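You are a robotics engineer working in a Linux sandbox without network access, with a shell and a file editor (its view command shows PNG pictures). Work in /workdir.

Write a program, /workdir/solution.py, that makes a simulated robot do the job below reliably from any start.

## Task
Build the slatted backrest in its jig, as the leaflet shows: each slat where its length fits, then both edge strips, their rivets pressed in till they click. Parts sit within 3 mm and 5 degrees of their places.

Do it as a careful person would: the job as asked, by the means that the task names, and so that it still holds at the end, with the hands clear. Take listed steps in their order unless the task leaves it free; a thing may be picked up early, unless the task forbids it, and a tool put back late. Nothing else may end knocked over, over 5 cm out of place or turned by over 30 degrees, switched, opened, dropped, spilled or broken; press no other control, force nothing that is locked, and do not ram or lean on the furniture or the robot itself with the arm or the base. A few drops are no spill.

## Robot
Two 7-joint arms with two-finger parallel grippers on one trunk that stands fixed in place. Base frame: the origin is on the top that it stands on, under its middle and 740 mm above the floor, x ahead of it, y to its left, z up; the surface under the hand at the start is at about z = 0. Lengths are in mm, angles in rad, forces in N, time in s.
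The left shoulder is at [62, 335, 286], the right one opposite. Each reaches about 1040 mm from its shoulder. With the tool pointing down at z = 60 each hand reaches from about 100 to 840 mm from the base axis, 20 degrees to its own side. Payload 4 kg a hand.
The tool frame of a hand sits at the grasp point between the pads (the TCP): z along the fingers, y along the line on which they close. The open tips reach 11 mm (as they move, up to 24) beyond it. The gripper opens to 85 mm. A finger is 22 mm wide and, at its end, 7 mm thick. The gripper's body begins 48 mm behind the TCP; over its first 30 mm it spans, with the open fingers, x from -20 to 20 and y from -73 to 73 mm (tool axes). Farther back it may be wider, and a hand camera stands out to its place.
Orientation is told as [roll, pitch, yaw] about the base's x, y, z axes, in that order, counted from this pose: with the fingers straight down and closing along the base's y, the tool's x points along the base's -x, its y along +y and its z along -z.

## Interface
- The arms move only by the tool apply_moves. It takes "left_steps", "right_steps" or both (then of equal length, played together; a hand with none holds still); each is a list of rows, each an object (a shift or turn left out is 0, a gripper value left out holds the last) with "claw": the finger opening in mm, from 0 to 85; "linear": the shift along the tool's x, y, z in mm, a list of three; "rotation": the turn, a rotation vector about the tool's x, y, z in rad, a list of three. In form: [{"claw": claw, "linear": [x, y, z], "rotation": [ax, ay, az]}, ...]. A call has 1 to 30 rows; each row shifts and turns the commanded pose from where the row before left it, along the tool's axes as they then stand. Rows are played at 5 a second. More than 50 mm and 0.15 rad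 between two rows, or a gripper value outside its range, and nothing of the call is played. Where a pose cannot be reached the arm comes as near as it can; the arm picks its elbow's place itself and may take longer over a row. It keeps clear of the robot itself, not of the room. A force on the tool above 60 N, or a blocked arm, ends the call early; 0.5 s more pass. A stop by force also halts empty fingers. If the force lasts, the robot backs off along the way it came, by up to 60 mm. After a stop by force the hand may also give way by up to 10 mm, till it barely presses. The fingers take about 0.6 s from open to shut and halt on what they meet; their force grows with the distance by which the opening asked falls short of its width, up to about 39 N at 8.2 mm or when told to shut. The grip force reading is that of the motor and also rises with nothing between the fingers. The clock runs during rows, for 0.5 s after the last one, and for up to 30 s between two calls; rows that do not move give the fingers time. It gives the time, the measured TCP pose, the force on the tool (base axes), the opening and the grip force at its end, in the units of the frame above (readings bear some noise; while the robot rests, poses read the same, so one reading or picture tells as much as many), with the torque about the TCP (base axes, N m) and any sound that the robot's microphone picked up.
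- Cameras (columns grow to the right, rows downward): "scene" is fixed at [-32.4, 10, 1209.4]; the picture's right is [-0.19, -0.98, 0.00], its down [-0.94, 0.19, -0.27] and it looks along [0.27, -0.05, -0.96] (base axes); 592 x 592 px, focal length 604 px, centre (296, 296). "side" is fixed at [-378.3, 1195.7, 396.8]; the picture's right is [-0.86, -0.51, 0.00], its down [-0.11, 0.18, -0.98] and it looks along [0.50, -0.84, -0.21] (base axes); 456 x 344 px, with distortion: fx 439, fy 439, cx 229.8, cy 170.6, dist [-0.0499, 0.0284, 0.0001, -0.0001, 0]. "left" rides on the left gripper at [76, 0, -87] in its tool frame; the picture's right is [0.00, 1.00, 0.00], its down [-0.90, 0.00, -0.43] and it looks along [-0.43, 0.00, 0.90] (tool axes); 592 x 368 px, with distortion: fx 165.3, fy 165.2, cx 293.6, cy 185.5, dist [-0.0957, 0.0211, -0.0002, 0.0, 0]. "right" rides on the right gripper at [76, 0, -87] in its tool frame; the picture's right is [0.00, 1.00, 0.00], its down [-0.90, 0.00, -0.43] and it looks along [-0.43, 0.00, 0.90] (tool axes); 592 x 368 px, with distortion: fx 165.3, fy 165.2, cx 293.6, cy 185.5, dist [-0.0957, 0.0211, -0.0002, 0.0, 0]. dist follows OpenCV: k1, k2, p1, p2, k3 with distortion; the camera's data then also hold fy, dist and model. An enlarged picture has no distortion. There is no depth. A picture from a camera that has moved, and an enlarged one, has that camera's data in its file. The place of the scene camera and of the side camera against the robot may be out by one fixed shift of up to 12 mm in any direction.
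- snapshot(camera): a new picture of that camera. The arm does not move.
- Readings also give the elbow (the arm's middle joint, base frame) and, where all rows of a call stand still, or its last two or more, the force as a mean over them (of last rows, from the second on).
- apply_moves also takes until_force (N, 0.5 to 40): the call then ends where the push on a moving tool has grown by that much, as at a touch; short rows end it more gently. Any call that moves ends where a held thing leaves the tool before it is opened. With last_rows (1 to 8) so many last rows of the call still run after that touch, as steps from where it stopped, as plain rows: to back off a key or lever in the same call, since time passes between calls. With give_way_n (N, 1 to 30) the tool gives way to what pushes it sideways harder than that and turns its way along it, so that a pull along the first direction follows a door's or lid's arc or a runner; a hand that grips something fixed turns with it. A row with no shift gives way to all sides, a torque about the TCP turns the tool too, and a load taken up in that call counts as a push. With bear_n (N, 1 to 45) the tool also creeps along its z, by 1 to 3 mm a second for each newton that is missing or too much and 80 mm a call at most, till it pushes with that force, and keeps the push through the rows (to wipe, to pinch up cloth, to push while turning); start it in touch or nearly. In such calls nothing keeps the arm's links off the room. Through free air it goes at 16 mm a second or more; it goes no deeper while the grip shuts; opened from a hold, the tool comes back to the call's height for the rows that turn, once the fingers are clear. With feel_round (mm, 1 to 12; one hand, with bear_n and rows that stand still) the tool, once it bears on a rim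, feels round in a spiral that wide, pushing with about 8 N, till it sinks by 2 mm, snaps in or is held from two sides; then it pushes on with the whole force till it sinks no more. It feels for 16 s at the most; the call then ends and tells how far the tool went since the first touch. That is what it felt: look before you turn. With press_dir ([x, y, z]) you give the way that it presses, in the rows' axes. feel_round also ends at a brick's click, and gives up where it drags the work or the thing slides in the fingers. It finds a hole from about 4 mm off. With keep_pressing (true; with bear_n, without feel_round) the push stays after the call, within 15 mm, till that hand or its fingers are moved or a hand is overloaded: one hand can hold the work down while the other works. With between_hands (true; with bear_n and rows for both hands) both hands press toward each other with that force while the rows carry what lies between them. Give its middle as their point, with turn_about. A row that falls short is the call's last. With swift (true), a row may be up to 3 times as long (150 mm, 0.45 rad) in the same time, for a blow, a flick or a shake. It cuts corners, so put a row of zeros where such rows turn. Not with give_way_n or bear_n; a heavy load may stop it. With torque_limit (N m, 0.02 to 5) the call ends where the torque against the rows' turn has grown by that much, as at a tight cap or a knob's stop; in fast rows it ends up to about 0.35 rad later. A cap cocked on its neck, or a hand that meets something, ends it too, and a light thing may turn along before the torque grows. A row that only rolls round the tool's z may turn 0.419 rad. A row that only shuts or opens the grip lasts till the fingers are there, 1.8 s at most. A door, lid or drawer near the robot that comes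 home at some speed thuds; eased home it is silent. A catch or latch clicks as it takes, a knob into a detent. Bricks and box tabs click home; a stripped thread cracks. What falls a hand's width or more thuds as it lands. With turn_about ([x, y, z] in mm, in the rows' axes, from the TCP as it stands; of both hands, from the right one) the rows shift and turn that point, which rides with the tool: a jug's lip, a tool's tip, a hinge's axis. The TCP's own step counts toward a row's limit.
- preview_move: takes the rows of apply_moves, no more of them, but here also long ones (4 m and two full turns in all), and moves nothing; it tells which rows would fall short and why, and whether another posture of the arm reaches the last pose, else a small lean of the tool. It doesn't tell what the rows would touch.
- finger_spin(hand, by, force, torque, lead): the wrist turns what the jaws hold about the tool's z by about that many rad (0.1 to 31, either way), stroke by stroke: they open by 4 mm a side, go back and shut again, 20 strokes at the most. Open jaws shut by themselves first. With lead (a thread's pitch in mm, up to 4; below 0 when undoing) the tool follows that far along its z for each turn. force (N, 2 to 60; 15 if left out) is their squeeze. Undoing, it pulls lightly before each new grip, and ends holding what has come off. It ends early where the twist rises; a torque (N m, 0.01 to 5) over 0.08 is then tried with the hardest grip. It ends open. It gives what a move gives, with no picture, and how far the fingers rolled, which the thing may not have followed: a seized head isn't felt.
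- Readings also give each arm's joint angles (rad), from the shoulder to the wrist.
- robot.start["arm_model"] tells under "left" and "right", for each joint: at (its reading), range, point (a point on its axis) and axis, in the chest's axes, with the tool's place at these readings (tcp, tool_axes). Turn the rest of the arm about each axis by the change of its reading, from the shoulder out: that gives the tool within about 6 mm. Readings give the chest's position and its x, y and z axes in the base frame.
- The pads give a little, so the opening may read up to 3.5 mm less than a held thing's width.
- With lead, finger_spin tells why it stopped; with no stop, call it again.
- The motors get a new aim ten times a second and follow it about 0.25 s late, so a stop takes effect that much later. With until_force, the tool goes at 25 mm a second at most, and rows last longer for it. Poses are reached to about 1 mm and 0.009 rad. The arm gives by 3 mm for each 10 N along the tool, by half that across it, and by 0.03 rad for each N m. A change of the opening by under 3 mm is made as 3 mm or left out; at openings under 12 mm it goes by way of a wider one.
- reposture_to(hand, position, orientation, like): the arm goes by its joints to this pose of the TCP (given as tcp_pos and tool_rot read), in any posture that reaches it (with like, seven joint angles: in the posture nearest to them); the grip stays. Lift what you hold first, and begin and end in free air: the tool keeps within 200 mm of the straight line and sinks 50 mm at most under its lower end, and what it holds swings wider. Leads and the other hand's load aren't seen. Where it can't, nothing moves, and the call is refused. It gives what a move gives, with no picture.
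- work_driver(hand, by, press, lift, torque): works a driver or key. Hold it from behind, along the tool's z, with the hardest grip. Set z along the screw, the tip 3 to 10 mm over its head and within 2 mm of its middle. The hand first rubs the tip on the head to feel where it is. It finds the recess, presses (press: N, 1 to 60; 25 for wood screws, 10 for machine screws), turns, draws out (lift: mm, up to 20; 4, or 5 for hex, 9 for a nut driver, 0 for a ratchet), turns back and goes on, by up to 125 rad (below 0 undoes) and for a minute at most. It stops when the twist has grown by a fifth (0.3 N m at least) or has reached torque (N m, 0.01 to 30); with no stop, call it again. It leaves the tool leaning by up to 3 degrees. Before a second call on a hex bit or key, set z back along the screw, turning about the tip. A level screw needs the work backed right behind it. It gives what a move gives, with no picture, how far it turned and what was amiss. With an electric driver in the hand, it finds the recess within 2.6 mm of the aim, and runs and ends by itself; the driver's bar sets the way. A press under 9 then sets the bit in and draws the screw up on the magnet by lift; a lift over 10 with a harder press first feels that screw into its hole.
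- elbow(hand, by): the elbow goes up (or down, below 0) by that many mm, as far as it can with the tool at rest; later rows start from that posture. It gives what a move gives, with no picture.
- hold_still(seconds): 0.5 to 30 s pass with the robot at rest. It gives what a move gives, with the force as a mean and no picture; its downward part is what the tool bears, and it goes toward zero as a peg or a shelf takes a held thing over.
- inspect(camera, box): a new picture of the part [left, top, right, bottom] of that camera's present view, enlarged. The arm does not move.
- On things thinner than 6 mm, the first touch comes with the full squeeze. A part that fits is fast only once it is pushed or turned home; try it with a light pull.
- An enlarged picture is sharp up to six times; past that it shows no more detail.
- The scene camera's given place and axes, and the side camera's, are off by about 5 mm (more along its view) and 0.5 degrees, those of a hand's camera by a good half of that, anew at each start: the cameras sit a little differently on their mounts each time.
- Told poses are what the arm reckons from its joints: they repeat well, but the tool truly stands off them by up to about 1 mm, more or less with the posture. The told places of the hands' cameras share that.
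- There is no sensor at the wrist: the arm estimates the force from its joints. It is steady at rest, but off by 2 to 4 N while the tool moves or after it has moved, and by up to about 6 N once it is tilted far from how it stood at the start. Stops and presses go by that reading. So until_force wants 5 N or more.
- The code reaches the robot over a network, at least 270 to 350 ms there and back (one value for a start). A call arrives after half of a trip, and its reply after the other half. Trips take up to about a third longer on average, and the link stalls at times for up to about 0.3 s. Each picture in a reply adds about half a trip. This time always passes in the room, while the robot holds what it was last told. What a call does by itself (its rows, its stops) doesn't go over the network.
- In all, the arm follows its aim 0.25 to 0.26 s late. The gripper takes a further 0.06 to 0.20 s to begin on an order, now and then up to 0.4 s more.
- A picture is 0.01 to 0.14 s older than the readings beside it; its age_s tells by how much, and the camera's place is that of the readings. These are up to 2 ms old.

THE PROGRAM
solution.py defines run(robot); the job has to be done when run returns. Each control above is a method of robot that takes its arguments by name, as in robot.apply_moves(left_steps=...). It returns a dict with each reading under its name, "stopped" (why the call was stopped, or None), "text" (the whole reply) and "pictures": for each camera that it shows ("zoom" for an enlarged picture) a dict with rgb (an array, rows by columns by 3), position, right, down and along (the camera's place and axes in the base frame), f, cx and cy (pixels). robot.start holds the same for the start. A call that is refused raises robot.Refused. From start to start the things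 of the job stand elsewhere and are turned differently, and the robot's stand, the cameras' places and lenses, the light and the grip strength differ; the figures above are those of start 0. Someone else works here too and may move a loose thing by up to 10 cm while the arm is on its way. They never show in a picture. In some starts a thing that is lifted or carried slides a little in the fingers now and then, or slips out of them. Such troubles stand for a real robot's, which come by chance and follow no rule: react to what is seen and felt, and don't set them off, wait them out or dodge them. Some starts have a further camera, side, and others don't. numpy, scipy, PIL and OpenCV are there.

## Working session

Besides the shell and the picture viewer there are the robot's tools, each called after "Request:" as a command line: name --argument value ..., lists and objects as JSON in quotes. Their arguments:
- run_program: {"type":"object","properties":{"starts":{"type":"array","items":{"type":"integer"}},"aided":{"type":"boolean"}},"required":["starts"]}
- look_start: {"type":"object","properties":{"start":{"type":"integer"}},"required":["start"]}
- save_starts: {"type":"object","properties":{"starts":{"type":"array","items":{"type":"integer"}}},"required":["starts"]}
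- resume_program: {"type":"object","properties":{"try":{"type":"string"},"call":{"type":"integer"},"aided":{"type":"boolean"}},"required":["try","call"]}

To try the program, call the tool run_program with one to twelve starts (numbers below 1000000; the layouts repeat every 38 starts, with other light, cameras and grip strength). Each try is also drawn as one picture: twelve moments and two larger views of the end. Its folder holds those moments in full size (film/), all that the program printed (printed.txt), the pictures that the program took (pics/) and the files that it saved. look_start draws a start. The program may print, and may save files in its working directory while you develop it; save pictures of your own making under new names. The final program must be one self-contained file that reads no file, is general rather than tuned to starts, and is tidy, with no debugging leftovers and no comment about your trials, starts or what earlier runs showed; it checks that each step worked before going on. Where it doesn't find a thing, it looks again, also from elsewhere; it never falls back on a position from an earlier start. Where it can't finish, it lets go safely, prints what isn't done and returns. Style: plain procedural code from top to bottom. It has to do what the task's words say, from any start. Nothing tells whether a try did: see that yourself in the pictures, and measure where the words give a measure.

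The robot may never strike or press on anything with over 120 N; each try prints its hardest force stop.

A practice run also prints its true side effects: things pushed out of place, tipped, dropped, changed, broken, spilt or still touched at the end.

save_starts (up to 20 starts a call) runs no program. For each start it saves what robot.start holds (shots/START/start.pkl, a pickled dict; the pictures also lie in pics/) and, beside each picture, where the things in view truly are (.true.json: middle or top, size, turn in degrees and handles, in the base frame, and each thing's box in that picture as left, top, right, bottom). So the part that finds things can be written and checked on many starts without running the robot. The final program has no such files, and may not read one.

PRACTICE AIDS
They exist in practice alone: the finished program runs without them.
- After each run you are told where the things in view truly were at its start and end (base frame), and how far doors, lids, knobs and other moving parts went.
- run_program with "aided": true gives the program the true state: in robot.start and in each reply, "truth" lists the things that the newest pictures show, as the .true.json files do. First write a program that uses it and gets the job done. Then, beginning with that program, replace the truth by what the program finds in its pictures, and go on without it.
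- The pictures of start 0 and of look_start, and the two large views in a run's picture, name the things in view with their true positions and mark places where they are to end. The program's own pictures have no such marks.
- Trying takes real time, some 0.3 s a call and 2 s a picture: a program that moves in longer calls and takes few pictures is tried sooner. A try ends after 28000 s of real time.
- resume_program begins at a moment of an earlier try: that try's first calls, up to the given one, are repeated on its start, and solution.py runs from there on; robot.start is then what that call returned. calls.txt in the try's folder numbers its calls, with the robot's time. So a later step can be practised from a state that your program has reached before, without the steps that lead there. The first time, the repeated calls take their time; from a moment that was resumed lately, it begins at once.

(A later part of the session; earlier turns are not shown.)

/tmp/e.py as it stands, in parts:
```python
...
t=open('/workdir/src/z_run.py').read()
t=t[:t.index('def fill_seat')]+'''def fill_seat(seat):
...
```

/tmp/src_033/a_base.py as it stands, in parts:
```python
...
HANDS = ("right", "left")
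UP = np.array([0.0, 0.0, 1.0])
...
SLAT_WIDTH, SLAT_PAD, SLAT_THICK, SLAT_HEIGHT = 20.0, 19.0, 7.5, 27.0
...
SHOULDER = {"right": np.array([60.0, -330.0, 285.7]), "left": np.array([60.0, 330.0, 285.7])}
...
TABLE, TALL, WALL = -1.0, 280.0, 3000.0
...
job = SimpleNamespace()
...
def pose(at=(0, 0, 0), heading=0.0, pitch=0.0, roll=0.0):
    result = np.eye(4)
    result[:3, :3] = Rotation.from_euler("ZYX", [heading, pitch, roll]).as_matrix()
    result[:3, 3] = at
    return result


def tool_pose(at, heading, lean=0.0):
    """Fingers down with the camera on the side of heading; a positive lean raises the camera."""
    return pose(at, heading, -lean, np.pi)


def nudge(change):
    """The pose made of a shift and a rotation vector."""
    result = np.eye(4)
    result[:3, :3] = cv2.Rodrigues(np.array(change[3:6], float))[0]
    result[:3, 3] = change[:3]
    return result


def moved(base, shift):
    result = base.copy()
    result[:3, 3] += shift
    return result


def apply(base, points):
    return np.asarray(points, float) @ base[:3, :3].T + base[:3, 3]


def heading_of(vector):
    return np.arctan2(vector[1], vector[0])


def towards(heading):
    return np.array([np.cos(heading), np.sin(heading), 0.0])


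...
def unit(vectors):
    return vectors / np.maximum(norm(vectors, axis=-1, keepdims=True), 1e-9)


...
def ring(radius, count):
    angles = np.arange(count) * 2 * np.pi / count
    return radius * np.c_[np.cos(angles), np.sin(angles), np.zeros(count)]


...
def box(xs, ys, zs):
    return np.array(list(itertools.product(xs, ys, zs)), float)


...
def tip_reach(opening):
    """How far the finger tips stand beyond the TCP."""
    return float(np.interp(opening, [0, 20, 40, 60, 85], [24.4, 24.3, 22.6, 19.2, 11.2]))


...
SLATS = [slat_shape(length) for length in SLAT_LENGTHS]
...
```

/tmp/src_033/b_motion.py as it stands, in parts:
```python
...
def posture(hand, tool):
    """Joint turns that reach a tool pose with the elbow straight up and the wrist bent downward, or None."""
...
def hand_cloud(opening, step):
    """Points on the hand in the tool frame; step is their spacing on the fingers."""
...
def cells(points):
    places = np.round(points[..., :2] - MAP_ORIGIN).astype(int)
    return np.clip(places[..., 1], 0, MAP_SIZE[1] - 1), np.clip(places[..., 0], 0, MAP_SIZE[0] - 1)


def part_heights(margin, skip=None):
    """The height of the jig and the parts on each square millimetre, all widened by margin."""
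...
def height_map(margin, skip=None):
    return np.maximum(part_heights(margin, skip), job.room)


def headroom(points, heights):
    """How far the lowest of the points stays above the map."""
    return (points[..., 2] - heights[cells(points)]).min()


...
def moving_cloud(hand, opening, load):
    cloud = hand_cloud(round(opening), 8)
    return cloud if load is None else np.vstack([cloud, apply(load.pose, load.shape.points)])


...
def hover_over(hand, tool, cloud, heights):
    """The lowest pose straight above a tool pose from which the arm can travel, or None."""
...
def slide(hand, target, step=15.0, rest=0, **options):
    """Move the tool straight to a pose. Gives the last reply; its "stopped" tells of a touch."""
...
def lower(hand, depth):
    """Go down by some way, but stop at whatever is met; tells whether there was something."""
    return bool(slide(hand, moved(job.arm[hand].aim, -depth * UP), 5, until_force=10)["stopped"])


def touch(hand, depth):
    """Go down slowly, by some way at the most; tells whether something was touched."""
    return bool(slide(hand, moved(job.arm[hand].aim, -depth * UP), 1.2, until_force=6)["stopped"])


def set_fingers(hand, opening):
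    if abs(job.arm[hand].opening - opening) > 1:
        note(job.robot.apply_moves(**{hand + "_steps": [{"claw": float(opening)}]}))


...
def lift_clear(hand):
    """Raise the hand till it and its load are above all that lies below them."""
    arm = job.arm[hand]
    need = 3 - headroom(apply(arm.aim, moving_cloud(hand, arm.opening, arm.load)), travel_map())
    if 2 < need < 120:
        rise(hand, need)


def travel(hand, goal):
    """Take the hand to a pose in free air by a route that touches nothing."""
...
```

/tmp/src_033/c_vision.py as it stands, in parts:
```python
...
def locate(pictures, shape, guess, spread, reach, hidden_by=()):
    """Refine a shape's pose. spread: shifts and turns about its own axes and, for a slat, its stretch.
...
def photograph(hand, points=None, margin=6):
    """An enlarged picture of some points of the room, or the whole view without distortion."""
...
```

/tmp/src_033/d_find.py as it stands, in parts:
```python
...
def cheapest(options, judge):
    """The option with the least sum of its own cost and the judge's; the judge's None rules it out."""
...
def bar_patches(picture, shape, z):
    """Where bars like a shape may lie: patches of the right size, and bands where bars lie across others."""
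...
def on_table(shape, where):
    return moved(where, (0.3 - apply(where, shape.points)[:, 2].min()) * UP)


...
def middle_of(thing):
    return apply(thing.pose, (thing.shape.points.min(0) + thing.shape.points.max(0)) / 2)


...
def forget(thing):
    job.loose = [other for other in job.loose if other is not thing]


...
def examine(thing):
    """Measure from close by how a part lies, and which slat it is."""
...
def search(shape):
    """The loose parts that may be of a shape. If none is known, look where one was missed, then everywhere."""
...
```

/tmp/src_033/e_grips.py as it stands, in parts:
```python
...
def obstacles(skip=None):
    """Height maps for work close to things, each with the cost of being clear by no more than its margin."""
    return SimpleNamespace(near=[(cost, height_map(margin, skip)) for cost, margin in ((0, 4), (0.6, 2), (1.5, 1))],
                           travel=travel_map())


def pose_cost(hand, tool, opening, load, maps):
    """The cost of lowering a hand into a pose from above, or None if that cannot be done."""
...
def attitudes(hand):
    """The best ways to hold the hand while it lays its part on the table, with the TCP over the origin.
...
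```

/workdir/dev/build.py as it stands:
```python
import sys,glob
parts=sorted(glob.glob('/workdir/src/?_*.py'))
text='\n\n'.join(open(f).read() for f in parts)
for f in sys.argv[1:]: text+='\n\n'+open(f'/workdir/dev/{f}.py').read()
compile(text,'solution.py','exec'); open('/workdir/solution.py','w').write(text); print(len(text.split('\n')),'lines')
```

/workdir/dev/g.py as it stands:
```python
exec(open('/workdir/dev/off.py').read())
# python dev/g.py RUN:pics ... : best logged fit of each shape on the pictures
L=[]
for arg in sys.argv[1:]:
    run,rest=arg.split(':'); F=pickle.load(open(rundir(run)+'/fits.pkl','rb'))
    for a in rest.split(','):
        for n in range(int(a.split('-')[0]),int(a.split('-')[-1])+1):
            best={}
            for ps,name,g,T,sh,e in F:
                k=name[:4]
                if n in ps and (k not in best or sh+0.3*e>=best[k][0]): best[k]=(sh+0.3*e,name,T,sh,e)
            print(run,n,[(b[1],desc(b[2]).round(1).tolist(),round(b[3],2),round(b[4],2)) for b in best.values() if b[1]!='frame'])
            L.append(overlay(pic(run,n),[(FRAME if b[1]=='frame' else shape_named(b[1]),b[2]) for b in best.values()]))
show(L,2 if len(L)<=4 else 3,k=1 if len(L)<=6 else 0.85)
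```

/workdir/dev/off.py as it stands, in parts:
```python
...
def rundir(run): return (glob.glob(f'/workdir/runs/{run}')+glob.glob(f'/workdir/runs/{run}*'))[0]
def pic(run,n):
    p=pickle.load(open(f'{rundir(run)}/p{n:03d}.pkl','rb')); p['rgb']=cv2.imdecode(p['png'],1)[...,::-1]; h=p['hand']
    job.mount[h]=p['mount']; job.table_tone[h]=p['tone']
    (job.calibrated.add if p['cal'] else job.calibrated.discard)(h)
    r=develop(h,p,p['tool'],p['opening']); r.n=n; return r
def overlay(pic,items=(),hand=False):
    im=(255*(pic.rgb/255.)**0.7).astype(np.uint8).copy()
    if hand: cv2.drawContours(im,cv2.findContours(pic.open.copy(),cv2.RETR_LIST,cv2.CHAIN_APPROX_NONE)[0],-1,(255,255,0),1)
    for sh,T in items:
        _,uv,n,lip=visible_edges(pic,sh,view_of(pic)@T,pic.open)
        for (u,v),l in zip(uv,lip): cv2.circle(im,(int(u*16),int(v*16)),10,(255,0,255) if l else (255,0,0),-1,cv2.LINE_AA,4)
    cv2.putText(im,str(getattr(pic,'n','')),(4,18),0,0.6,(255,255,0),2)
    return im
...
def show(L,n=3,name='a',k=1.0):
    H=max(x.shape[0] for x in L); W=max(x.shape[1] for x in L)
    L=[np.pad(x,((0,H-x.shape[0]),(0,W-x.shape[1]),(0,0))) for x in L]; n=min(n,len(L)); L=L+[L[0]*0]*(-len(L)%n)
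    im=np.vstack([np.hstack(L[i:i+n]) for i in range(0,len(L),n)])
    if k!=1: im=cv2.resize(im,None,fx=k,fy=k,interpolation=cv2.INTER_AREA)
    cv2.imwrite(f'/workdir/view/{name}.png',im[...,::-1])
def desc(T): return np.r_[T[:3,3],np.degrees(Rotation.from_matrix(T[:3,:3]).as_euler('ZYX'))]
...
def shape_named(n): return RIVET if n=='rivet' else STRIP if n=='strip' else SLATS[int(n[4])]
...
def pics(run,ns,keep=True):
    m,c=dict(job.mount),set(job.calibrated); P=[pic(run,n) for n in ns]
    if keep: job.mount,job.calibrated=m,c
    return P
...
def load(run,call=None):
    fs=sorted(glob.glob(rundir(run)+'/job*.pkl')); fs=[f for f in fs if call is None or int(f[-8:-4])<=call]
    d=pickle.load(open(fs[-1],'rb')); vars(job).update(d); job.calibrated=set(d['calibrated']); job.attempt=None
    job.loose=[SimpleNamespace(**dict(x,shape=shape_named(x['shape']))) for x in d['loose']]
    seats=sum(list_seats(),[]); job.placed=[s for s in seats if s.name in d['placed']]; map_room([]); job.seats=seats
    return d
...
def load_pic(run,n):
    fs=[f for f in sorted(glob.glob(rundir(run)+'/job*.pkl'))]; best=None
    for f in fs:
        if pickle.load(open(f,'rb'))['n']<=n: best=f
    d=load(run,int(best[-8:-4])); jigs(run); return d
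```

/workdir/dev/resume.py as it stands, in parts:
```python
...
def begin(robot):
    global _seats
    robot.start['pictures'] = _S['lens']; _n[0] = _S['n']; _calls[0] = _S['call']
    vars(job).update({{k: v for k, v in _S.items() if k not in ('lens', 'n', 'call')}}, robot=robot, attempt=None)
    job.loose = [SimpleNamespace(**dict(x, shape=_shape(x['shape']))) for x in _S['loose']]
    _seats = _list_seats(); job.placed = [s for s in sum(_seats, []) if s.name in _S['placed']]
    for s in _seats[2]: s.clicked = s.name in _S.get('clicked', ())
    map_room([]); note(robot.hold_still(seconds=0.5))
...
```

View /workdir/view/a.png

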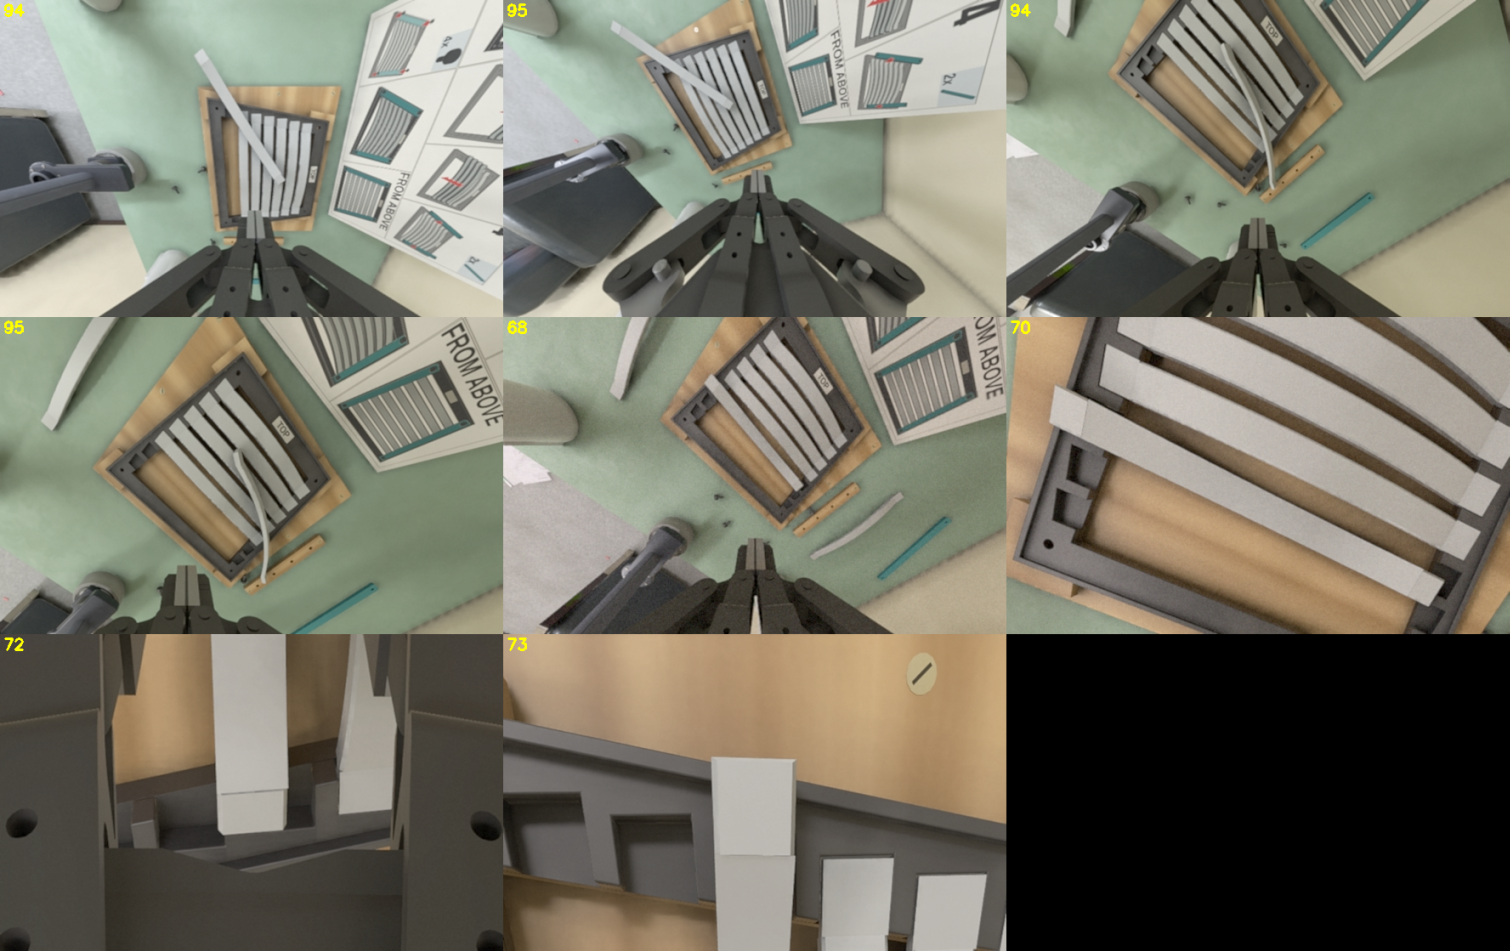

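```bash
cd /workdir; grep "^==\|^!!!!\|set down\|^took\|^examined\|part slat4\|fit slat4" runs/033_start40/log.txt | cut -c1-170 | awk '/pic 86 call/{n++} n>=1' | head -24; cat > /tmp/t3.py <<'EOF'
exec(open('/workdir/dev/off.py').read())
from collections import Counter
run='033_start40'
d=load(run,268); job.calibrated=['left','right']
thing=[t for t in job.loose if t.shape is SLATS[4]][0]; forget(thing)
thing.pose=pose((375,329,27.3),0,0,np.pi)
maps=obstacles(); free=np.maximum(part_heights(20), job.room_for_links) <= TABLE
for hand in HANDS:
  for x,turn in ((86,0),(86,np.pi),(-86,0)):
    arm=job.arm[hand]; tool=tool_pose((375+x,329,34),turn); arm.load=SimpleNamespace(shape=thing.shape,pose=inv(tool)@thing.pose,width=20); arm.opening=20
    ways=attitudes(hand); print(hand,x,turn,[(round(w.cost,1),round(w.roll,2),desc(w.part)[2:].round().tolist()) for w in ways])
    way=ways[0]; C=Counter()
    for spot in box(np.arange(165, 620, 35), SHOULDER[hand][1] + np.arange(-525, 526, 35), [0]):
        for heading in np.arange(12)*np.pi/6:
            place=pose(spot,heading); T=place@way.tool
            if not free[cells(spot)] or not free[cells(apply(place@way.part,thing.shape.points))].all(): continue
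            r='posture' if posture(hand,T) is None else 'near' if headroom(apply(T,hand_cloud(25,2)),maps.near[-1][1])<=1.2 else 'hover' if hover_over(hand,T,moving_cloud(hand,25,arm.load),maps.travel) is None else 'back' if pose_cost(hand,moved(T,place[:3,:3]@way.back),25,None,maps) is None else 'ok'
            C[r]+=1
    print('   ',C)
im=np.clip(np.maximum(height_map(0),0)**0.5*12,0,255).astype(np.uint8)[300:2100]; show([np.dstack([im,im+60*free[300:2100].astype(np.uint8),im])[::-1].transpose(1,0,2)],1,k=0.5)
EOF
python /tmp/t3.py
```

```text
== slat 5 pic 86 call 268 t 504.9
examined slat4 [375.15 329.27  27.3    0.06   0.   180.  ] 0.76/0.52 cpu 1.6
    fit slat4 pics [88, 89] [374.66 329.34  27.46   0.05   0.04 179.93] moved [-0.49 -0.07 -0.16  0.01 -0.04 -0.07] 0.93/0.76
took slat4 left cost 1.1/1.1 [461.19 329.36  33.95   0.06   0.   180.  ] open 31 width 19.9 47.5 t 529.3
set down left cost 23.0/23.0 [ 550.    295.     26.16 -120.      5.73  180.  ] open 0 [ 593.46  369.87   30.3  -119.78    6.02 -179.89] cpu 1.8 t 546.3
== slat 5 pic 90 call 286 t 546.3
examined slat6 [ 588.04  358.72   27.3  -120.18    0.    180.  ] 0.92/0.93 cpu 1.5
!!!! slat 5 it is another slat pic 92 t 552.8
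== slat 5 pic 92 call 290 t 552.8
!!!! slat 5 the part is nowhere to be seen pic 110 t 655.9
== slat 5 pic 110 call 330 t 655.9
!!!! slat 5 the part is nowhere to be seen pic 128 t 760.9
== slat 5 pic 128 call 370 t 760.9
!!!! slat 5 the part is nowhere to be seen pic 146 t 865.9
right 86 0 [(np.float64(7.7), np.float64(1.12), [23.0, -10.0, -5.0, -115.0]), (np.float64(7.7), np.float64(-1.12), [23.0, 10.0, -5.0, 115.0]), (np.float64(7.7), np.float64(1.08), [23.0, -8.0, -4.0, -118.0]), (np.float64(20.4), np.float64(0.0), [28.0, 0.0, 6.0, 180.0])]
    Counter({'near': 51, 'posture': 20, 'hover': 9, 'back': 2})
right 86 3.141592653589793 [(np.float64(7.7), np.float64(-1.12), [23.0, 170.0, -5.0, -115.0]), (np.float64(7.7), np.float64(1.12), [23.0, -170.0, -5.0, 115.0]), (np.float64(7.7), np.float64(1.08), [23.0, -172.0, -4.0, 118.0]), (np.float64(20.4), np.float64(0.0), [28.0, 180.0, -6.0, 180.0])]
    Counter({'near': 51, 'posture': 20, 'hover': 9, 'back': 2})
right -86 0 [(np.float64(7.7), np.float64(1.12), [23.0, 10.0, 5.0, -115.0]), (np.float64(7.7), np.float64(-1.12), [23.0, -10.0, 5.0, 115.0]), (np.float64(7.7), np.float64(1.08), [23.0, 8.0, 4.0, -118.0]), (np.float64(20.4), np.float64(0.0), [28.0, 0.0, 6.0, 180.0])]
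    Counter({'near': 43, 'posture': 17, 'hover': 11, 'back': 4, 'ok': 2})
left 86 0 [(np.float64(7.7), np.float64(1.12), [23.0, -10.0, -5.0, -115.0]), (np.float64(7.7), np.float64(-1.12), [23.0, 10.0, -5.0, 115.0]), (np.float64(7.7), np.float64(1.08), [23.0, -8.0, -4.0, -118.0]), (np.float64(20.4), np.float64(0.0), [28.0, 0.0, 6.0, 180.0])]
    Counter({'near': 42, 'posture': 20, 'hover': 8, 'back': 1})
left 86 3.141592653589793 [(np.float64(7.7), np.float64(-1.12), [23.0, 170.0, -5.0, -115.0]), (np.float64(7.7), np.float64(1.12), [23.0, -170.0, -5.0, 115.0]), (np.float64(7.7), np.float64(1.08), [23.0, -172.0, -4.0, 118.0]), (np.float64(20.4), np.float64(0.0), [28.0, 180.0, -6.0, 180.0])]
    Counter({'near': 39, 'posture': 20, 'hover': 10, 'back': 1, 'ok': 1})
left -86 0 [(np.float64(7.7), np.float64(1.12), [23.0, 10.0, 5.0, -115.0]), (np.float64(7.7), np.float64(-1.12), [23.0, -10.0, 5.0, 115.0]), (np.float64(7.7), np.float64(1.08), [23.0, 8.0, 4.0, -118.0]), (np.float64(20.4), np.float64(0.0), [28.0, 0.0, 6.0, 180.0])]
    Counter({'near': 43, 'posture': 17, 'hover': 8, 'back': 1})
```

View /workdir/view/a.png

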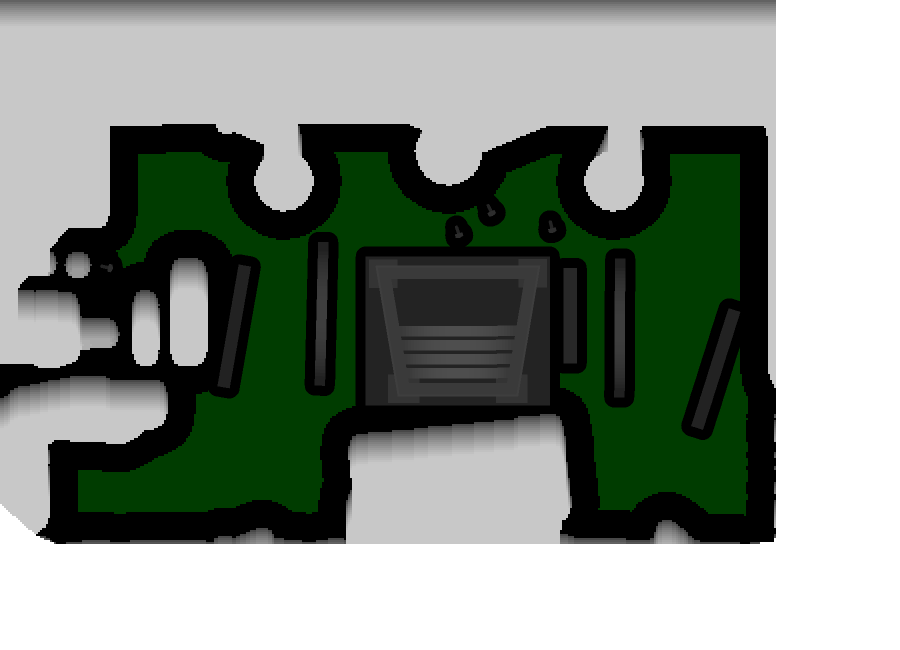

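```bash
cd /workdir; cat > dev/x5.py <<'EOF'
def run(robot):
    begin(robot)
    for h, at in (('right', (620, -430, 150)), ('right', (480, -430, 150)), ('left', (650, 330, 150))):
        arm = job.arm[h]; at = np.array(at, float); az = heading_of(at - SHOULDER[h])
        for off, side in ((0, 1), (0.2, 1), (0.5, 1), (0.9, 1), (-0.3, -1)) if h == 'right' else ((0.1, 1), (-0.3, -1)):
            up = tool_pose(at, az + off + side * np.pi / 2)
            axis = towards(az + off + np.pi / 2)
            tipped = pose(at) @ nudge(np.r_[0, 0, 0, -1.15 * axis]) @ pose(-at) @ up
            try: travel(h, up)
            except Setback as e: print(e); continue
            t = job.now; r = slide(h, tipped); a = (arm.joints.copy(), r[h + '_elbow'], job.now - t, r['stopped'], norm(arm.tool - tipped))
            slide(h, moved(tipped, -80 * UP)); b = arm.joints.copy(), norm(arm.tool - arm.aim); slide(h, tipped)
            r = slide(h, up)
            print(h[0], at[0], off, 'tipped', a[0], np.round(a[1]), f'{a[2]:.1f}s', a[3], f'{a[4]:.1f}', 'low', b[0], f'{b[1]:.1f}', 'back', arm.joints[2:])
    print({k: np.round(v['range'], 2).tolist() for k, v in enumerate(job.robot.start.get('arm_model', {}).get('right', {}).get('joints', []))})
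EOF
ls runs/033_start54/job*.pkl | head -2; python dev/resume.py 033_start54 $(ls runs/033_start54/job*.pkl | head -1 | sed 's/.*job0*//; s/.pkl//'); python dev/build.py hooks _state x5; python - <<'EOF'
import pickle,numpy as np
d=pickle.load(open('/workdir/shots/0/start.pkl','rb'))['arm_model']['right']; print(d.keys() if hasattr(d,'keys') else d)
for k,v in d.items():
    if isinstance(v,list) and isinstance(v[0],dict): print([np.round(j['range'],2).tolist() for j in v])
EOF
```

```text
runs/033_start54/job0036.pkl
runs/033_start54/job0050.pkl
9075 bytes; placed []
1978 lines
dict_keys(['at', 'range', 'point', 'axis', 'slides', 'tcp', 'tool_axes'])
```

Request:
resume_program --try "033_start54" --call 36

```text
start 54: the program ran to its end; ended at 314 s after 65 calls; force stops 0; side effects: none; picture: runs/034_start54/film.png
truly, at the start (base frame, mm): back slat middle [367.0, 208.0, 14.0], turned 1.0 degrees; back slat middle [356.0, 260.0, 14.0], turned 0.0 degrees; back slat middle [286.0, 307.0, 14.0], turned 1.0 degrees; back slat middle [126.0, 78.0, 14.0], turned -99.0 degrees; back slat middle [370.0, -289.0, 14.0], turned 3.0 degrees; back slat middle [371.0, -333.0, 14.0], turned 1.0 degrees; back slat middle [346.0, -380.0, 14.0], turned 0.0 degrees; edge strip middle [279.0, 405.0, 4.0], turned 67.0 degrees; edge strip middle [331.0, -444.0, 4.0], turned -87.0 degrees; push rivet middle [147.0, -170.0, 8.0], turned -154.0 degrees; push rivet middle [93.0, -98.0, 8.0], turned -18.0 degrees; push rivet middle [254.0, -204.0, 10.0], turned -100.0 degrees; push rivet middle [171.0, -397.0, 8.0], turned -133.0 degrees; backrest frame middle [361.0, -15.0, 19.0], turned -90.0 degrees; leaflet middle [641.0, 22.0, 133.0], turned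 -85.0 degrees
truly, at the end (base frame, mm): back slat middle [367.0, 208.0, 14.0], turned 1.0 degrees; back slat middle [356.0, 260.0, 14.0], turned 0.0 degrees; back slat middle [286.0, 307.0, 14.0], turned 1.0 degrees; back slat middle [126.0, 78.0, 14.0], turned -99.0 degrees; back slat middle [370.0, -289.0, 14.0], turned 3.0 degrees; back slat middle [371.0, -333.0, 14.0], turned 1.0 degrees; back slat middle [346.0, -380.0, 14.0], turned 0.0 degrees; edge strip middle [279.0, 405.0, 4.0], turned 67.0 degrees; edge strip middle [331.0, -444.0, 4.0], turned -87.0 degrees; push rivet middle [147.0, -170.0, 8.0], turned -154.0 degrees; push rivet middle [93.0, -98.0, 8.0], turned -18.0 degrees; push rivet middle [254.0, -204.0, 10.0], turned -100.0 degrees; push rivet middle [171.0, -397.0, 8.0], turned -133.0 degrees; leaflet middle [630.0, 18.0, 133.0], turned -82.0 degrees; cross screwdriver middle [500.0, 627.0, 101.0], turned -90.0 degrees; arm pad middle [326.0, 520.0, 14.0], turned -90.0 degrees
-0.17 -0.99 -2.08] [ 275. -573.  554.] 3.4s None 0.6 low [-0.74  1.04  0.5   2.32 -0.25 -1.15 -2.09] 2.9 back [-0.04  1.29  0.02  1.1  -1.78]
r 620.0 0.5 tipped [-1.03  0.79  0.89  2.04  0.26 -0.09 -2.67] [ 206. -586.  586.] 3.7s stopped in row 11 (right hand): the arm was blocked (upper arm on something outside); the commanded pose is now the measured one 11.3 low [-1.04  0.81  0.91  2.05  0.24 -0.12 -2.68] 11.9 back [-0.03  1.27  0.02  1.13 -2.09]
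r 620.0 0.9 tipped [-1.    0.83  0.79  1.73  0.25  0.47 -2.99] [ 219. -592.  574.] 2.6s stopped in row 10 (right hand): the arm was blocked (upper arm on something outside); the commanded pose is now the measured one 1.7 low [-0.99  0.82  0.81  1.75  0.24  0.44 -2.99] 19.8 back [ 0.83  1.76  0.23  0.42 -2.99]
r 620.0 -0.3 tipped [ 0.72  0.97 -0.92  2.34  0.14 -0.82  2.35] [ 328. -103.  518.] 3.4s None 0.7 low [ 0.68  1.23 -0.81  2.3   0.26 -0.96  2.45] 0.5 back [ 0.08  1.26 -0.06  1.13  1.91]
r 480.0 0 tipped [-0.44  0.36  0.25  2.53  0.17 -0.49 -1.76] [ 190. -398.  680.] 2.8s None 0.9 low [-1.11  0.77  1.3   2.51  0.96 -0.92 -2.68] 2.6 back [-0.41  1.38  0.21  1.46 -1.78]
r 480.0 0.2 tipped [-1.05  0.53  0.82  2.53  0.18 -0.52 -2.17] [ 157. -513.  652.] 2.6s None 0.6 low [-1.14  0.61  0.98  2.53  0.38 -0.57 -2.4 ] 0.0 back [-0.56  1.44  0.26  1.4  -2.  ]
r 480.0 0.5 tipped [-1.4   0.69  1.11  2.38  0.51 -0.18 -2.96] [  97. -593.  613.] 2.8s stopped in row 10 (right hand): the arm was blocked (upper arm on something outside); the commanded pose is now the measured one 1.9 low [-1.4   0.69  1.12  2.39  0.5  -0.2  -2.96] 2.8 back [ 1.13  2.4   0.48 -0.22 -2.96]
r 480.0 0.9 tipped [-1.37  0.7   0.98  2.13  0.23  0.33 -3.05] [ 105. -593.  611.] 2.6s stopped in row 9 (right hand): the arm was blocked (upper arm on something outside); the commanded pose is now the measured one 1.7 low [-1.35  0.69  1.    2.16  0.23  0.3  -3.04] 15.7 back [ 1.02  2.17  0.23  0.29 -3.05]
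r 480.0 -0.3 tipped [ 0.71  0.49 -0.91  2.53 -0.05 -0.41  2.16] [ 219. -203.  654.] 3.2s None 0.8 low [-0.76  1.13  1.44  2.53  1.15 -1.65  0.76] 11.3 back [ 1.47  2.49  1.2  -1.59  0.69]
l 650.0 0.1 tipped [-0.33  0.77  0.33  2.33 -0.09 -1.04 -1.81] [341. 239. 586.] 3.3s None 0.8 low [-0.31  1.03  0.29  2.29 -0.13 -1.25 -1.86] 0.7 back [-0.04  1.17  0.02  1.18 -1.68]
l 650.0 -0.3 tipped [ 0.84  1.01 -0.85  2.23  0.18 -0.77  2.31] [289. 599. 515.] 3.2s None 0.9 low [ 0.81  1.25 -0.78  2.19  0.28 -0.91  2.4 ] 0.7 back [ 0.06  1.17 -0.05  1.18  1.91]
{}
```

```bash
cd /workdir; python - <<'EOF'
import pickle,numpy as np
d=pickle.load(open('/workdir/shots/0/start.pkl','rb'))['arm_model']['right']; print(np.round(d['range'],2).tolist())
EOF
```

```text
[[-3.05, 3.05], [-2.2, 2.2], [-3.05, 3.05], [0.03, 2.53], [-3.05, 3.05], [-2.04, 2.04], [-3.05, 3.05]]
```

```bash
cd /workdir; cat > dev/x6.py <<'EOF'
def tip_over(thing):
    ahead = -unit(thing.pose[:3, 2] * [1, 1, 0])
    options = []
    for end, turn in itertools.product((-1, 1), (0, np.pi)):
        corner = apply(thing.pose, [end * (thing.shape.length / 2 - 7.5), 0, SLAT_THICK]) * [1, 1, 0] + (SLAT_WIDTH + 2) * UP
        tool = tool_pose(corner, heading_of(ahead) + turn) @ pose((0, 0, -tip_reach(0)))
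        options += [SimpleNamespace(cost=0, hand=hand, tool=tool) for hand in job.calibrated]
    maps = obstacles(thing)
    push = cheapest(options, lambda option, allowed: pose_cost(option.hand, option.tool, 0, None, maps))
    hand, arm = push.hand, job.arm[push.hand]
    lift_clear(hand); set_fingers(hand, 0)
    travel(hand, hover_over(hand, push.tool, moving_cloud(hand, 0, None), maps.travel))
    lower(hand, arm.tool[2, 3] - push.tool[2, 3] - 3)
    print('touch', touch(hand, 10), arm.tool[:3, 3], arm.aim[:3, 3], arm.force)
    start = arm.aim
    radius, first = np.hypot(SLAT_WIDTH, SLAT_THICK), -np.arctan2(SLAT_THICK, SLAT_WIDTH)
    for angle in first + np.linspace(0, np.pi / 2, 7)[1:]:
        r = slide(hand, moved(start, radius * ((np.sin(angle) - np.sin(first)) * ahead + (np.cos(angle) - np.cos(first)) * UP)), 1.5)
        print(round(np.degrees(angle - first)), arm.tool[:3, 3], arm.force, r['stopped']); photograph(hand, apply(arm.tool, ring(40, 4) + 24 * UP))
    lift_clear(hand)
def run(robot):
    begin(robot)
    thing = examine(search(SLATS[2])[0]); print(desc(thing.pose))
    tip_over(thing)
    forget(thing); job.missed_at = middle_of(thing); print(desc(search(SLATS[2])[0].pose))
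EOF
python dev/resume.py 022_start0 104; python dev/build.py hooks _state x6
```

```text
9055 bytes; placed ['slat 1', 'slat 2']
1988 lines
```

Request:
resume_program --try "022_start0" --call 104

```text
start 0: the program crashed; ended at 348 s after 51 calls; force stops 0; side effects: none; picture: runs/035_start0/film.png
truly, at the start (base frame, mm): back slat middle [370.0, 209.0, 14.0], turned 0.0 degrees; back slat middle [363.0, 254.0, 14.0], turned -3.0 degrees; back slat middle [362.0, 321.0, 14.0], turned 2.0 degrees; back slat middle [356.0, 360.0, 14.0], turned 0.0 degrees; back slat middle [356.0, -290.0, 14.0], turned 0.0 degrees; back slat middle [339.0, -340.0, 14.0], turned -3.0 degrees; back slat middle [331.0, -401.0, 14.0], turned 0.0 degrees; edge strip middle [419.0, 425.0, 4.0], turned -78.0 degrees; edge strip middle [423.0, -502.0, 4.0], turned 121.0 degrees; push rivet middle [161.0, -254.0, 8.0], turned 143.0 degrees; push rivet middle [261.0, -265.0, 6.0], turned 45.0 degrees; push rivet middle [313.0, -213.0, 6.0], turned -47.0 degrees; push rivet middle [217.0, -235.0, 6.0], turned 130.0 degrees; leaflet middle [668.0, 67.0, 133.0], turned -90.0 degrees; backrest frame middle [361.0, -15.0, 19.0], turned -90.0 degrees
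truly, at the end (base frame, mm): back slat middle [370.0, 209.0, 14.0], turned 0.0 degrees; back slat middle [363.0, 254.0, 14.0], turned -3.0 degrees; back slat middle [417.0, -15.0, 30.0], turned 90.0 degrees; back slat middle [356.0, 360.0, 14.0], turned 0.0 degrees; back slat middle [445.0, -15.0, 30.0], turned 90.0 degrees; back slat middle [339.0, -340.0, 14.0], turned -3.0 degrees; back slat middle [334.0, -70.0, 23.0], turned -121.0 degrees; edge strip middle [419.0, 425.0, 4.0], turned -78.0 degrees; edge strip middle [423.0, -502.0, 4.0], turned 121.0 degrees; push rivet middle [161.0, -254.0, 8.0], turned 143.0 degrees; push rivet middle [261.0, -265.0, 6.0], turned 44.0 degrees; push rivet middle [313.0, -213.0, 6.0], turned -47.0 degrees; push rivet middle [217.0, -235.0, 6.0], turned 130.0 degrees; backrest frame middle [361.0, -15.0, 19.0], turned -90.0 degrees; cross screwdriver middle [500.0, 627.0, 101.0], turned -90.0 degrees; electric cross screwdriver middle [500.0, 712.0, 159.0], turned -90.0 degrees
[341.42 -58.02  39.44  59.41   0.65 179.42]
Traceback (most recent call last):
  File "solution.py", line 1986, in run
    tip_over(thing)
    ~~~~~~~~^^^^^^^
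  File "solution.py", line 1972, in tip_over
    hand, arm = push.hand, job.arm[push.hand]
                ^^^^^^^^^
AttributeError: 'NoneType' object has no attribute 'hand'
```

```bash
cd /workdir; python dev/g.py 033_start40:90,91,98,99; grep "part slat" runs/033_start40/log.txt | tail -8 | cut -c1-100
```

```text
033_start40 90 [('slat4', [593.5, 368.3, 28.9, -120.2, 0.5, 179.9], np.float64(0.96), np.float64(0.95))]
033_start40 91 [('slat4', [593.5, 368.3, 28.9, -120.2, 0.5, 179.9], np.float64(0.96), np.float64(0.95))]
033_start40 98 [('slat5', [355.6, -340.2, 1.3, 0.0, 0.1, -0.6], np.float64(0.82), np.float64(0.95)), ('strip', [439.8, -533.8, -3.6, 17.4, -1.1, -3.6], np.float64(1.0), np.float64(1.0))]
033_start40 99 [('slat5', [355.6, -340.2, 1.3, 0.0, 0.1, -0.6], np.float64(0.82), np.float64(0.95))]
  part slat5 [ 355.6  -339.73    0.3     0.06    0.      0.  ] 0.78 0.95
  part slat6 [327.61 256.29   0.3    1.42   0.     0.  ] 0.94 0.98
  part slat5 [ 355.47 -339.91    0.3     0.04    0.      0.  ] 0.78 0.96
  part slat6 [327.58 256.22   0.3    1.41   0.     0.  ] 0.78 0.97
  part slat6 [327.36 255.79   0.3    1.39   0.     0.  ] 0.78 0.97
  part slat5 [ 355.68 -339.94    0.3  -179.93    0.      0.  ] 0.82 0.95
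  part slat5 [ 355.73 -340.04    0.3     0.04    0.      0.  ] 0.78 0.95
  part slat6 [327.41 256.14   0.3    1.44   0.     0.  ] 0.78 0.95
```

View /workdir/view/a.png

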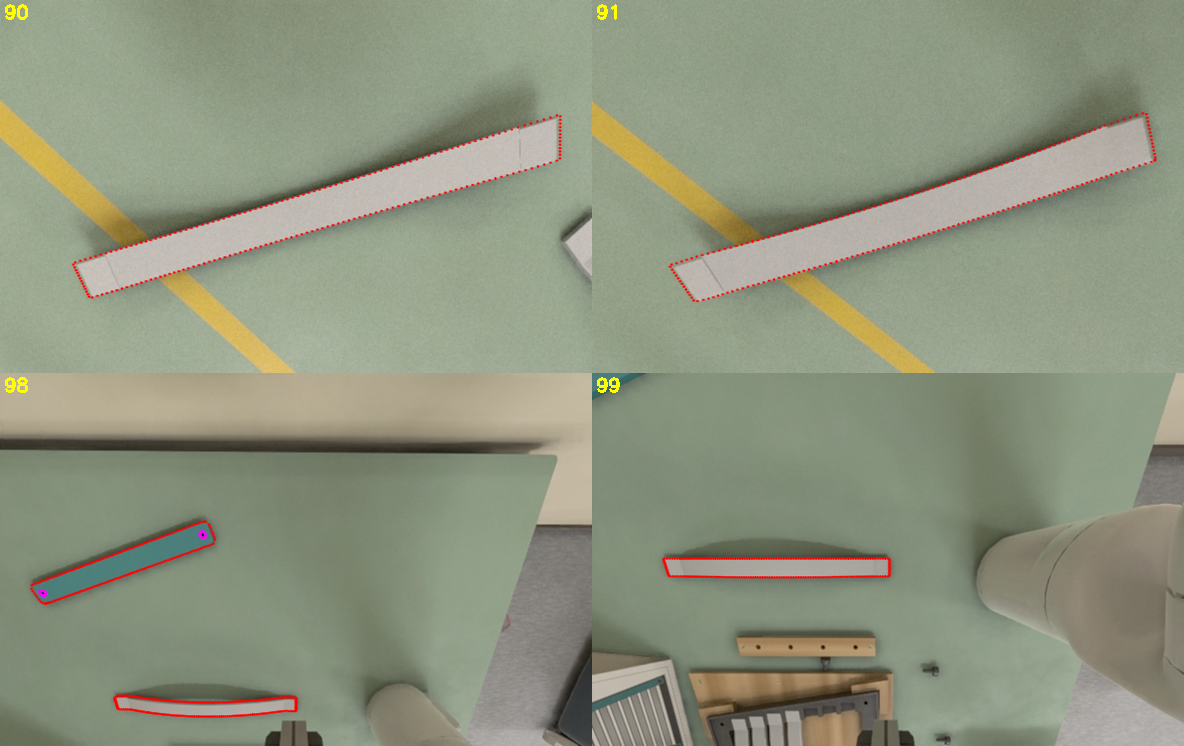

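```bash
cd /workdir; python - <<'EOF'
exec(open('/workdir/dev/off.py').read())
F=pickle.load(open(rundir('033_start40')+'/fits.pkl','rb'))
for ps,name,g,T,sh,e in F:
    if 90 in ps: print(ps,name,desc(g).round(1),desc(T).round(1),round(sh,2),round(e,2))
load_pic('033_start40',90)
L=[]
for n in range(92,98):
    p=pics('033_start40',[n])[0]; print(n,p.told[:3,3].round(),[(q.centre.round().tolist(),round(q.length)) for q in bar_patches(p,SLATS[0],15)]); L.append(overlay(p))
print(job.room[cells(np.array([[593,370],[640,450],[540,280]]))])
EOF
```

```text
[90, 91] slat4 [ 593.5  369.9   30.3 -119.8    6.  -179.9] [ 596.2  372.8   29.8 -120.3    0.9  179.8] 0.87 0.48
[90, 91] slat5 [ 596.2  372.8   29.8 -120.3    0.9  179.8] [ 596.5  373.3   29.1 -120.3    1.1  179.7] 0.85 0.29
[90, 91] slat4 [ 594.4  369.8   29.7 -120.3    0.9  179.8] [ 594.5  369.9   29.4 -120.2    0.7  179.9] 0.89 0.5
[90, 91] slat4 [ 597.9  375.8   29.8 -120.3    0.9  179.8] [ 597.7  375.5   29.3 -120.3    1.3  179.8] 0.81 0.04
[90, 91] slat5 [ 596.8  373.9   29.8 -120.3    0.9  179.8] [ 596.8  373.9   29.7 -120.3    0.9  179.8] 0.87 0.48
[90, 91] slat5 [ 595.5  371.7   29.7 -120.3    0.9  179.8] [ 595.6  371.8   29.4 -120.2    0.9  179.7] 0.81 0.0
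[90, 91] slat6 [ 599.2  378.    29.9 -120.3    0.9  179.8] [ 599.2  377.9   30.1 -120.3    1.1  179.6] 0.84 0.48
[90, 91] slat6 [ 593.1  367.6   29.7 -120.3    0.9  179.8] [ 593.4  368.    29.8 -120.2    0.5  179.6] 0.79 0.0
[90, 91] slat4 [ 594.2  371.1   -0.5 -119.8    0.     0. ] [ 596.5  370.7   -4.6 -120.3   -0.3    4.7] 0.54 0.27
[90, 91] slat5 [ 596.5  370.7   -4.6 -120.3   -0.3    4.7] [ 596.8  371.1   -4.3 -120.3   -0.3    4.8] 0.52 0.11
[90, 91] slat4 [ 605.9  364.4    9.5 -119.8    0.    90. ] [ 606.6  364.5    9.4 -120.    -1.9   92.8] 0.11 0.17
[90, 91] slat4 [ 606.6  364.5    9.4 -120.    -1.9   92.8] [ 606.7  364.6    9.4 -120.    -2.    93.3] 0.09 0.0
[90, 91] slat4 [ 582.5  377.8    9.5 -119.8    0.   -90. ] [ 584.1  380.6    7.8 -118.6    1.8  -90.2] 0.08 0.02
[90, 91] slat4 [ 584.1  380.6    7.8 -118.6    1.8  -90.2] [ 584.3  381.     7.8 -118.5    1.8  -90.5] 0.07 0.0
[90, 91] slat4 [ 594.1  370.8   26.5 -119.8    1.1 -180. ] [ 593.5  368.3   28.9 -120.2    0.5  179.9] 0.96 0.95
[90, 91] slat4 [ 593.5  368.3   28.9 -120.2    0.5  179.9] [ 593.5  368.3   28.6 -120.2    0.3  179.8] 0.85 0.16
[90, 91] slat4 [ 594.4  369.9   28.9 -120.2    0.5  179.9] [ 594.5  369.9   28.9 -120.3    0.5  179.9] 0.89 0.5
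[90, 91] slat4 [ 592.5  366.6   28.9 -120.2    0.5  179.9] [ 592.6  366.7   29.  -120.2    0.4  179.9] 0.88 0.46
[90, 91] slat5 [ 596.8  374.    29.  -120.2    0.5  179.9] [ 596.8  373.9   29.3 -120.3    0.8  179.7] 0.87 0.48
[90, 91] slat5 [ 590.1  362.5   28.8 -120.2    0.5  179.9] [ 590.4  362.8   29.4 -120.2    0.1  179.7] 0.86 0.46
[90, 91] slat6 [ 599.2  378.1   29.  -120.2    0.5  179.9] [ 599.2  377.9   29.6 -120.3    0.9  179.7] 0.84 0.48
[90, 91] slat6 [ 587.7  358.4   28.8 -120.2    0.5  179.9] [ 588.   358.7   29.5 -120.2   -0.1  179.6] 0.92 0.93
92 [ 331. -536.  426.] [([355.0, -338.0, 15.0], 275), ([355.0, -338.0, 15.0], 275)]
93 [ 331. -344.  426.] [([355.0, -339.0, 15.0], 274), ([355.0, -339.0, 15.0], 274)]
94 [ 331. -152.  426.] []
95 [330.  40. 427.] [([327.0, 258.0, 15.0], 285), ([327.0, 258.0, 15.0], 285), ([557.0, 53.0, 15.0], 288)]
96 [330. 231. 426.] [([328.0, 256.0, 15.0], 283), ([328.0, 256.0, 15.0], 283)]
97 [330. 423. 426.] []
[-1. -1. -1.]
```

```bash
cd /workdir; python - <<'EOF'
exec(open('/workdir/dev/off.py').read())
def best(run,n):
    F=pickle.load(open(rundir(run)+'/fits.pkl','rb')); c=[f for f in F if n in f[0] and f[1].startswith('slat')]; return max(c,key=lambda f:f[4]+0.3*f[5])
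for run,ns,k in (('022_start0',(40,41),2),('022_start0',(46,47),2),('022_start0',(52,53),2),('032_start14',(70,71),4),('033_start40',(90,91),4),('033_start40',(86,87),4),('032_start14',(64,65),4)):
    P=[pic(run,n) for n in ns]; T=best(run,ns[0])[3]; h,p,r=Rotation.from_matrix(T[:3,:3]).as_euler('ZYX')
    f=locate(P,SLATS[k],T,(6,4,4,.05,.05,.05,.05),4); 
    G=on_table(SLATS[k],pose(T[:3,3],h,0,round(2*r/np.pi)*np.pi/2)); g=locate(P,SLATS[k],G,(6,4,4,.05,.05,.05,.05),4)
    print(run,ns,desc(f.pose),round(SLATS[k].length*(f.stretch-1),2),round(f.share,2),round(f.ends,2),'|',round(SLATS[k].length*(g.stretch-1),2),desc(g.pose)[2])
L=[]
for run,n in (('022_start0',42),('022_start0',43),('032_start14',72),('032_start14',73),('033_start40',88),('033_start40',89)):
    b=best(run,n); L.append(overlay(pic(run,n),[(shape_named(b[1]),b[3])]))
show(L,3,k=0.9)
EOF
```

```text
022_start0 (40, 41) [ 335.59 -422.43    8.03    6.97   -0.18  -88.7 ] -1.67 0.84 0.71 | -2.13 8.49756936379751
022_start0 (46, 47) [ 556.44 -194.7     9.97   17.44   -0.68   87.76] -1.76 0.87 0.65 | -1.71 10.168705472488593
022_start0 (52, 53) [ 142.99 -105.48   10.03   58.33   -1.    -91.  ] 0.74 0.82 0.91 | 0.46 10.343886989379246
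032_start14 (70, 71) [ 549.25 -509.73   11.32   24.17   -0.37   87.99] -2.02 0.85 0.68 | -1.96 11.352267381537755
033_start40 (90, 91) [ 593.48  368.24   28.95 -120.24    0.52  179.92] -3.8 0.96 0.95 | -3.76 28.908394770038182
033_start40 (86, 87) [376.84 329.28  28.77   0.04   0.14 179.78] -3.35 0.85 1.0 | -3.3 28.724008297373004
032_start14 (64, 65) [ 406.73  154.38   36.58    3.16   -1.06 -179.79] -1.79 0.96 0.93 | -7.69 35.93671446876321
```

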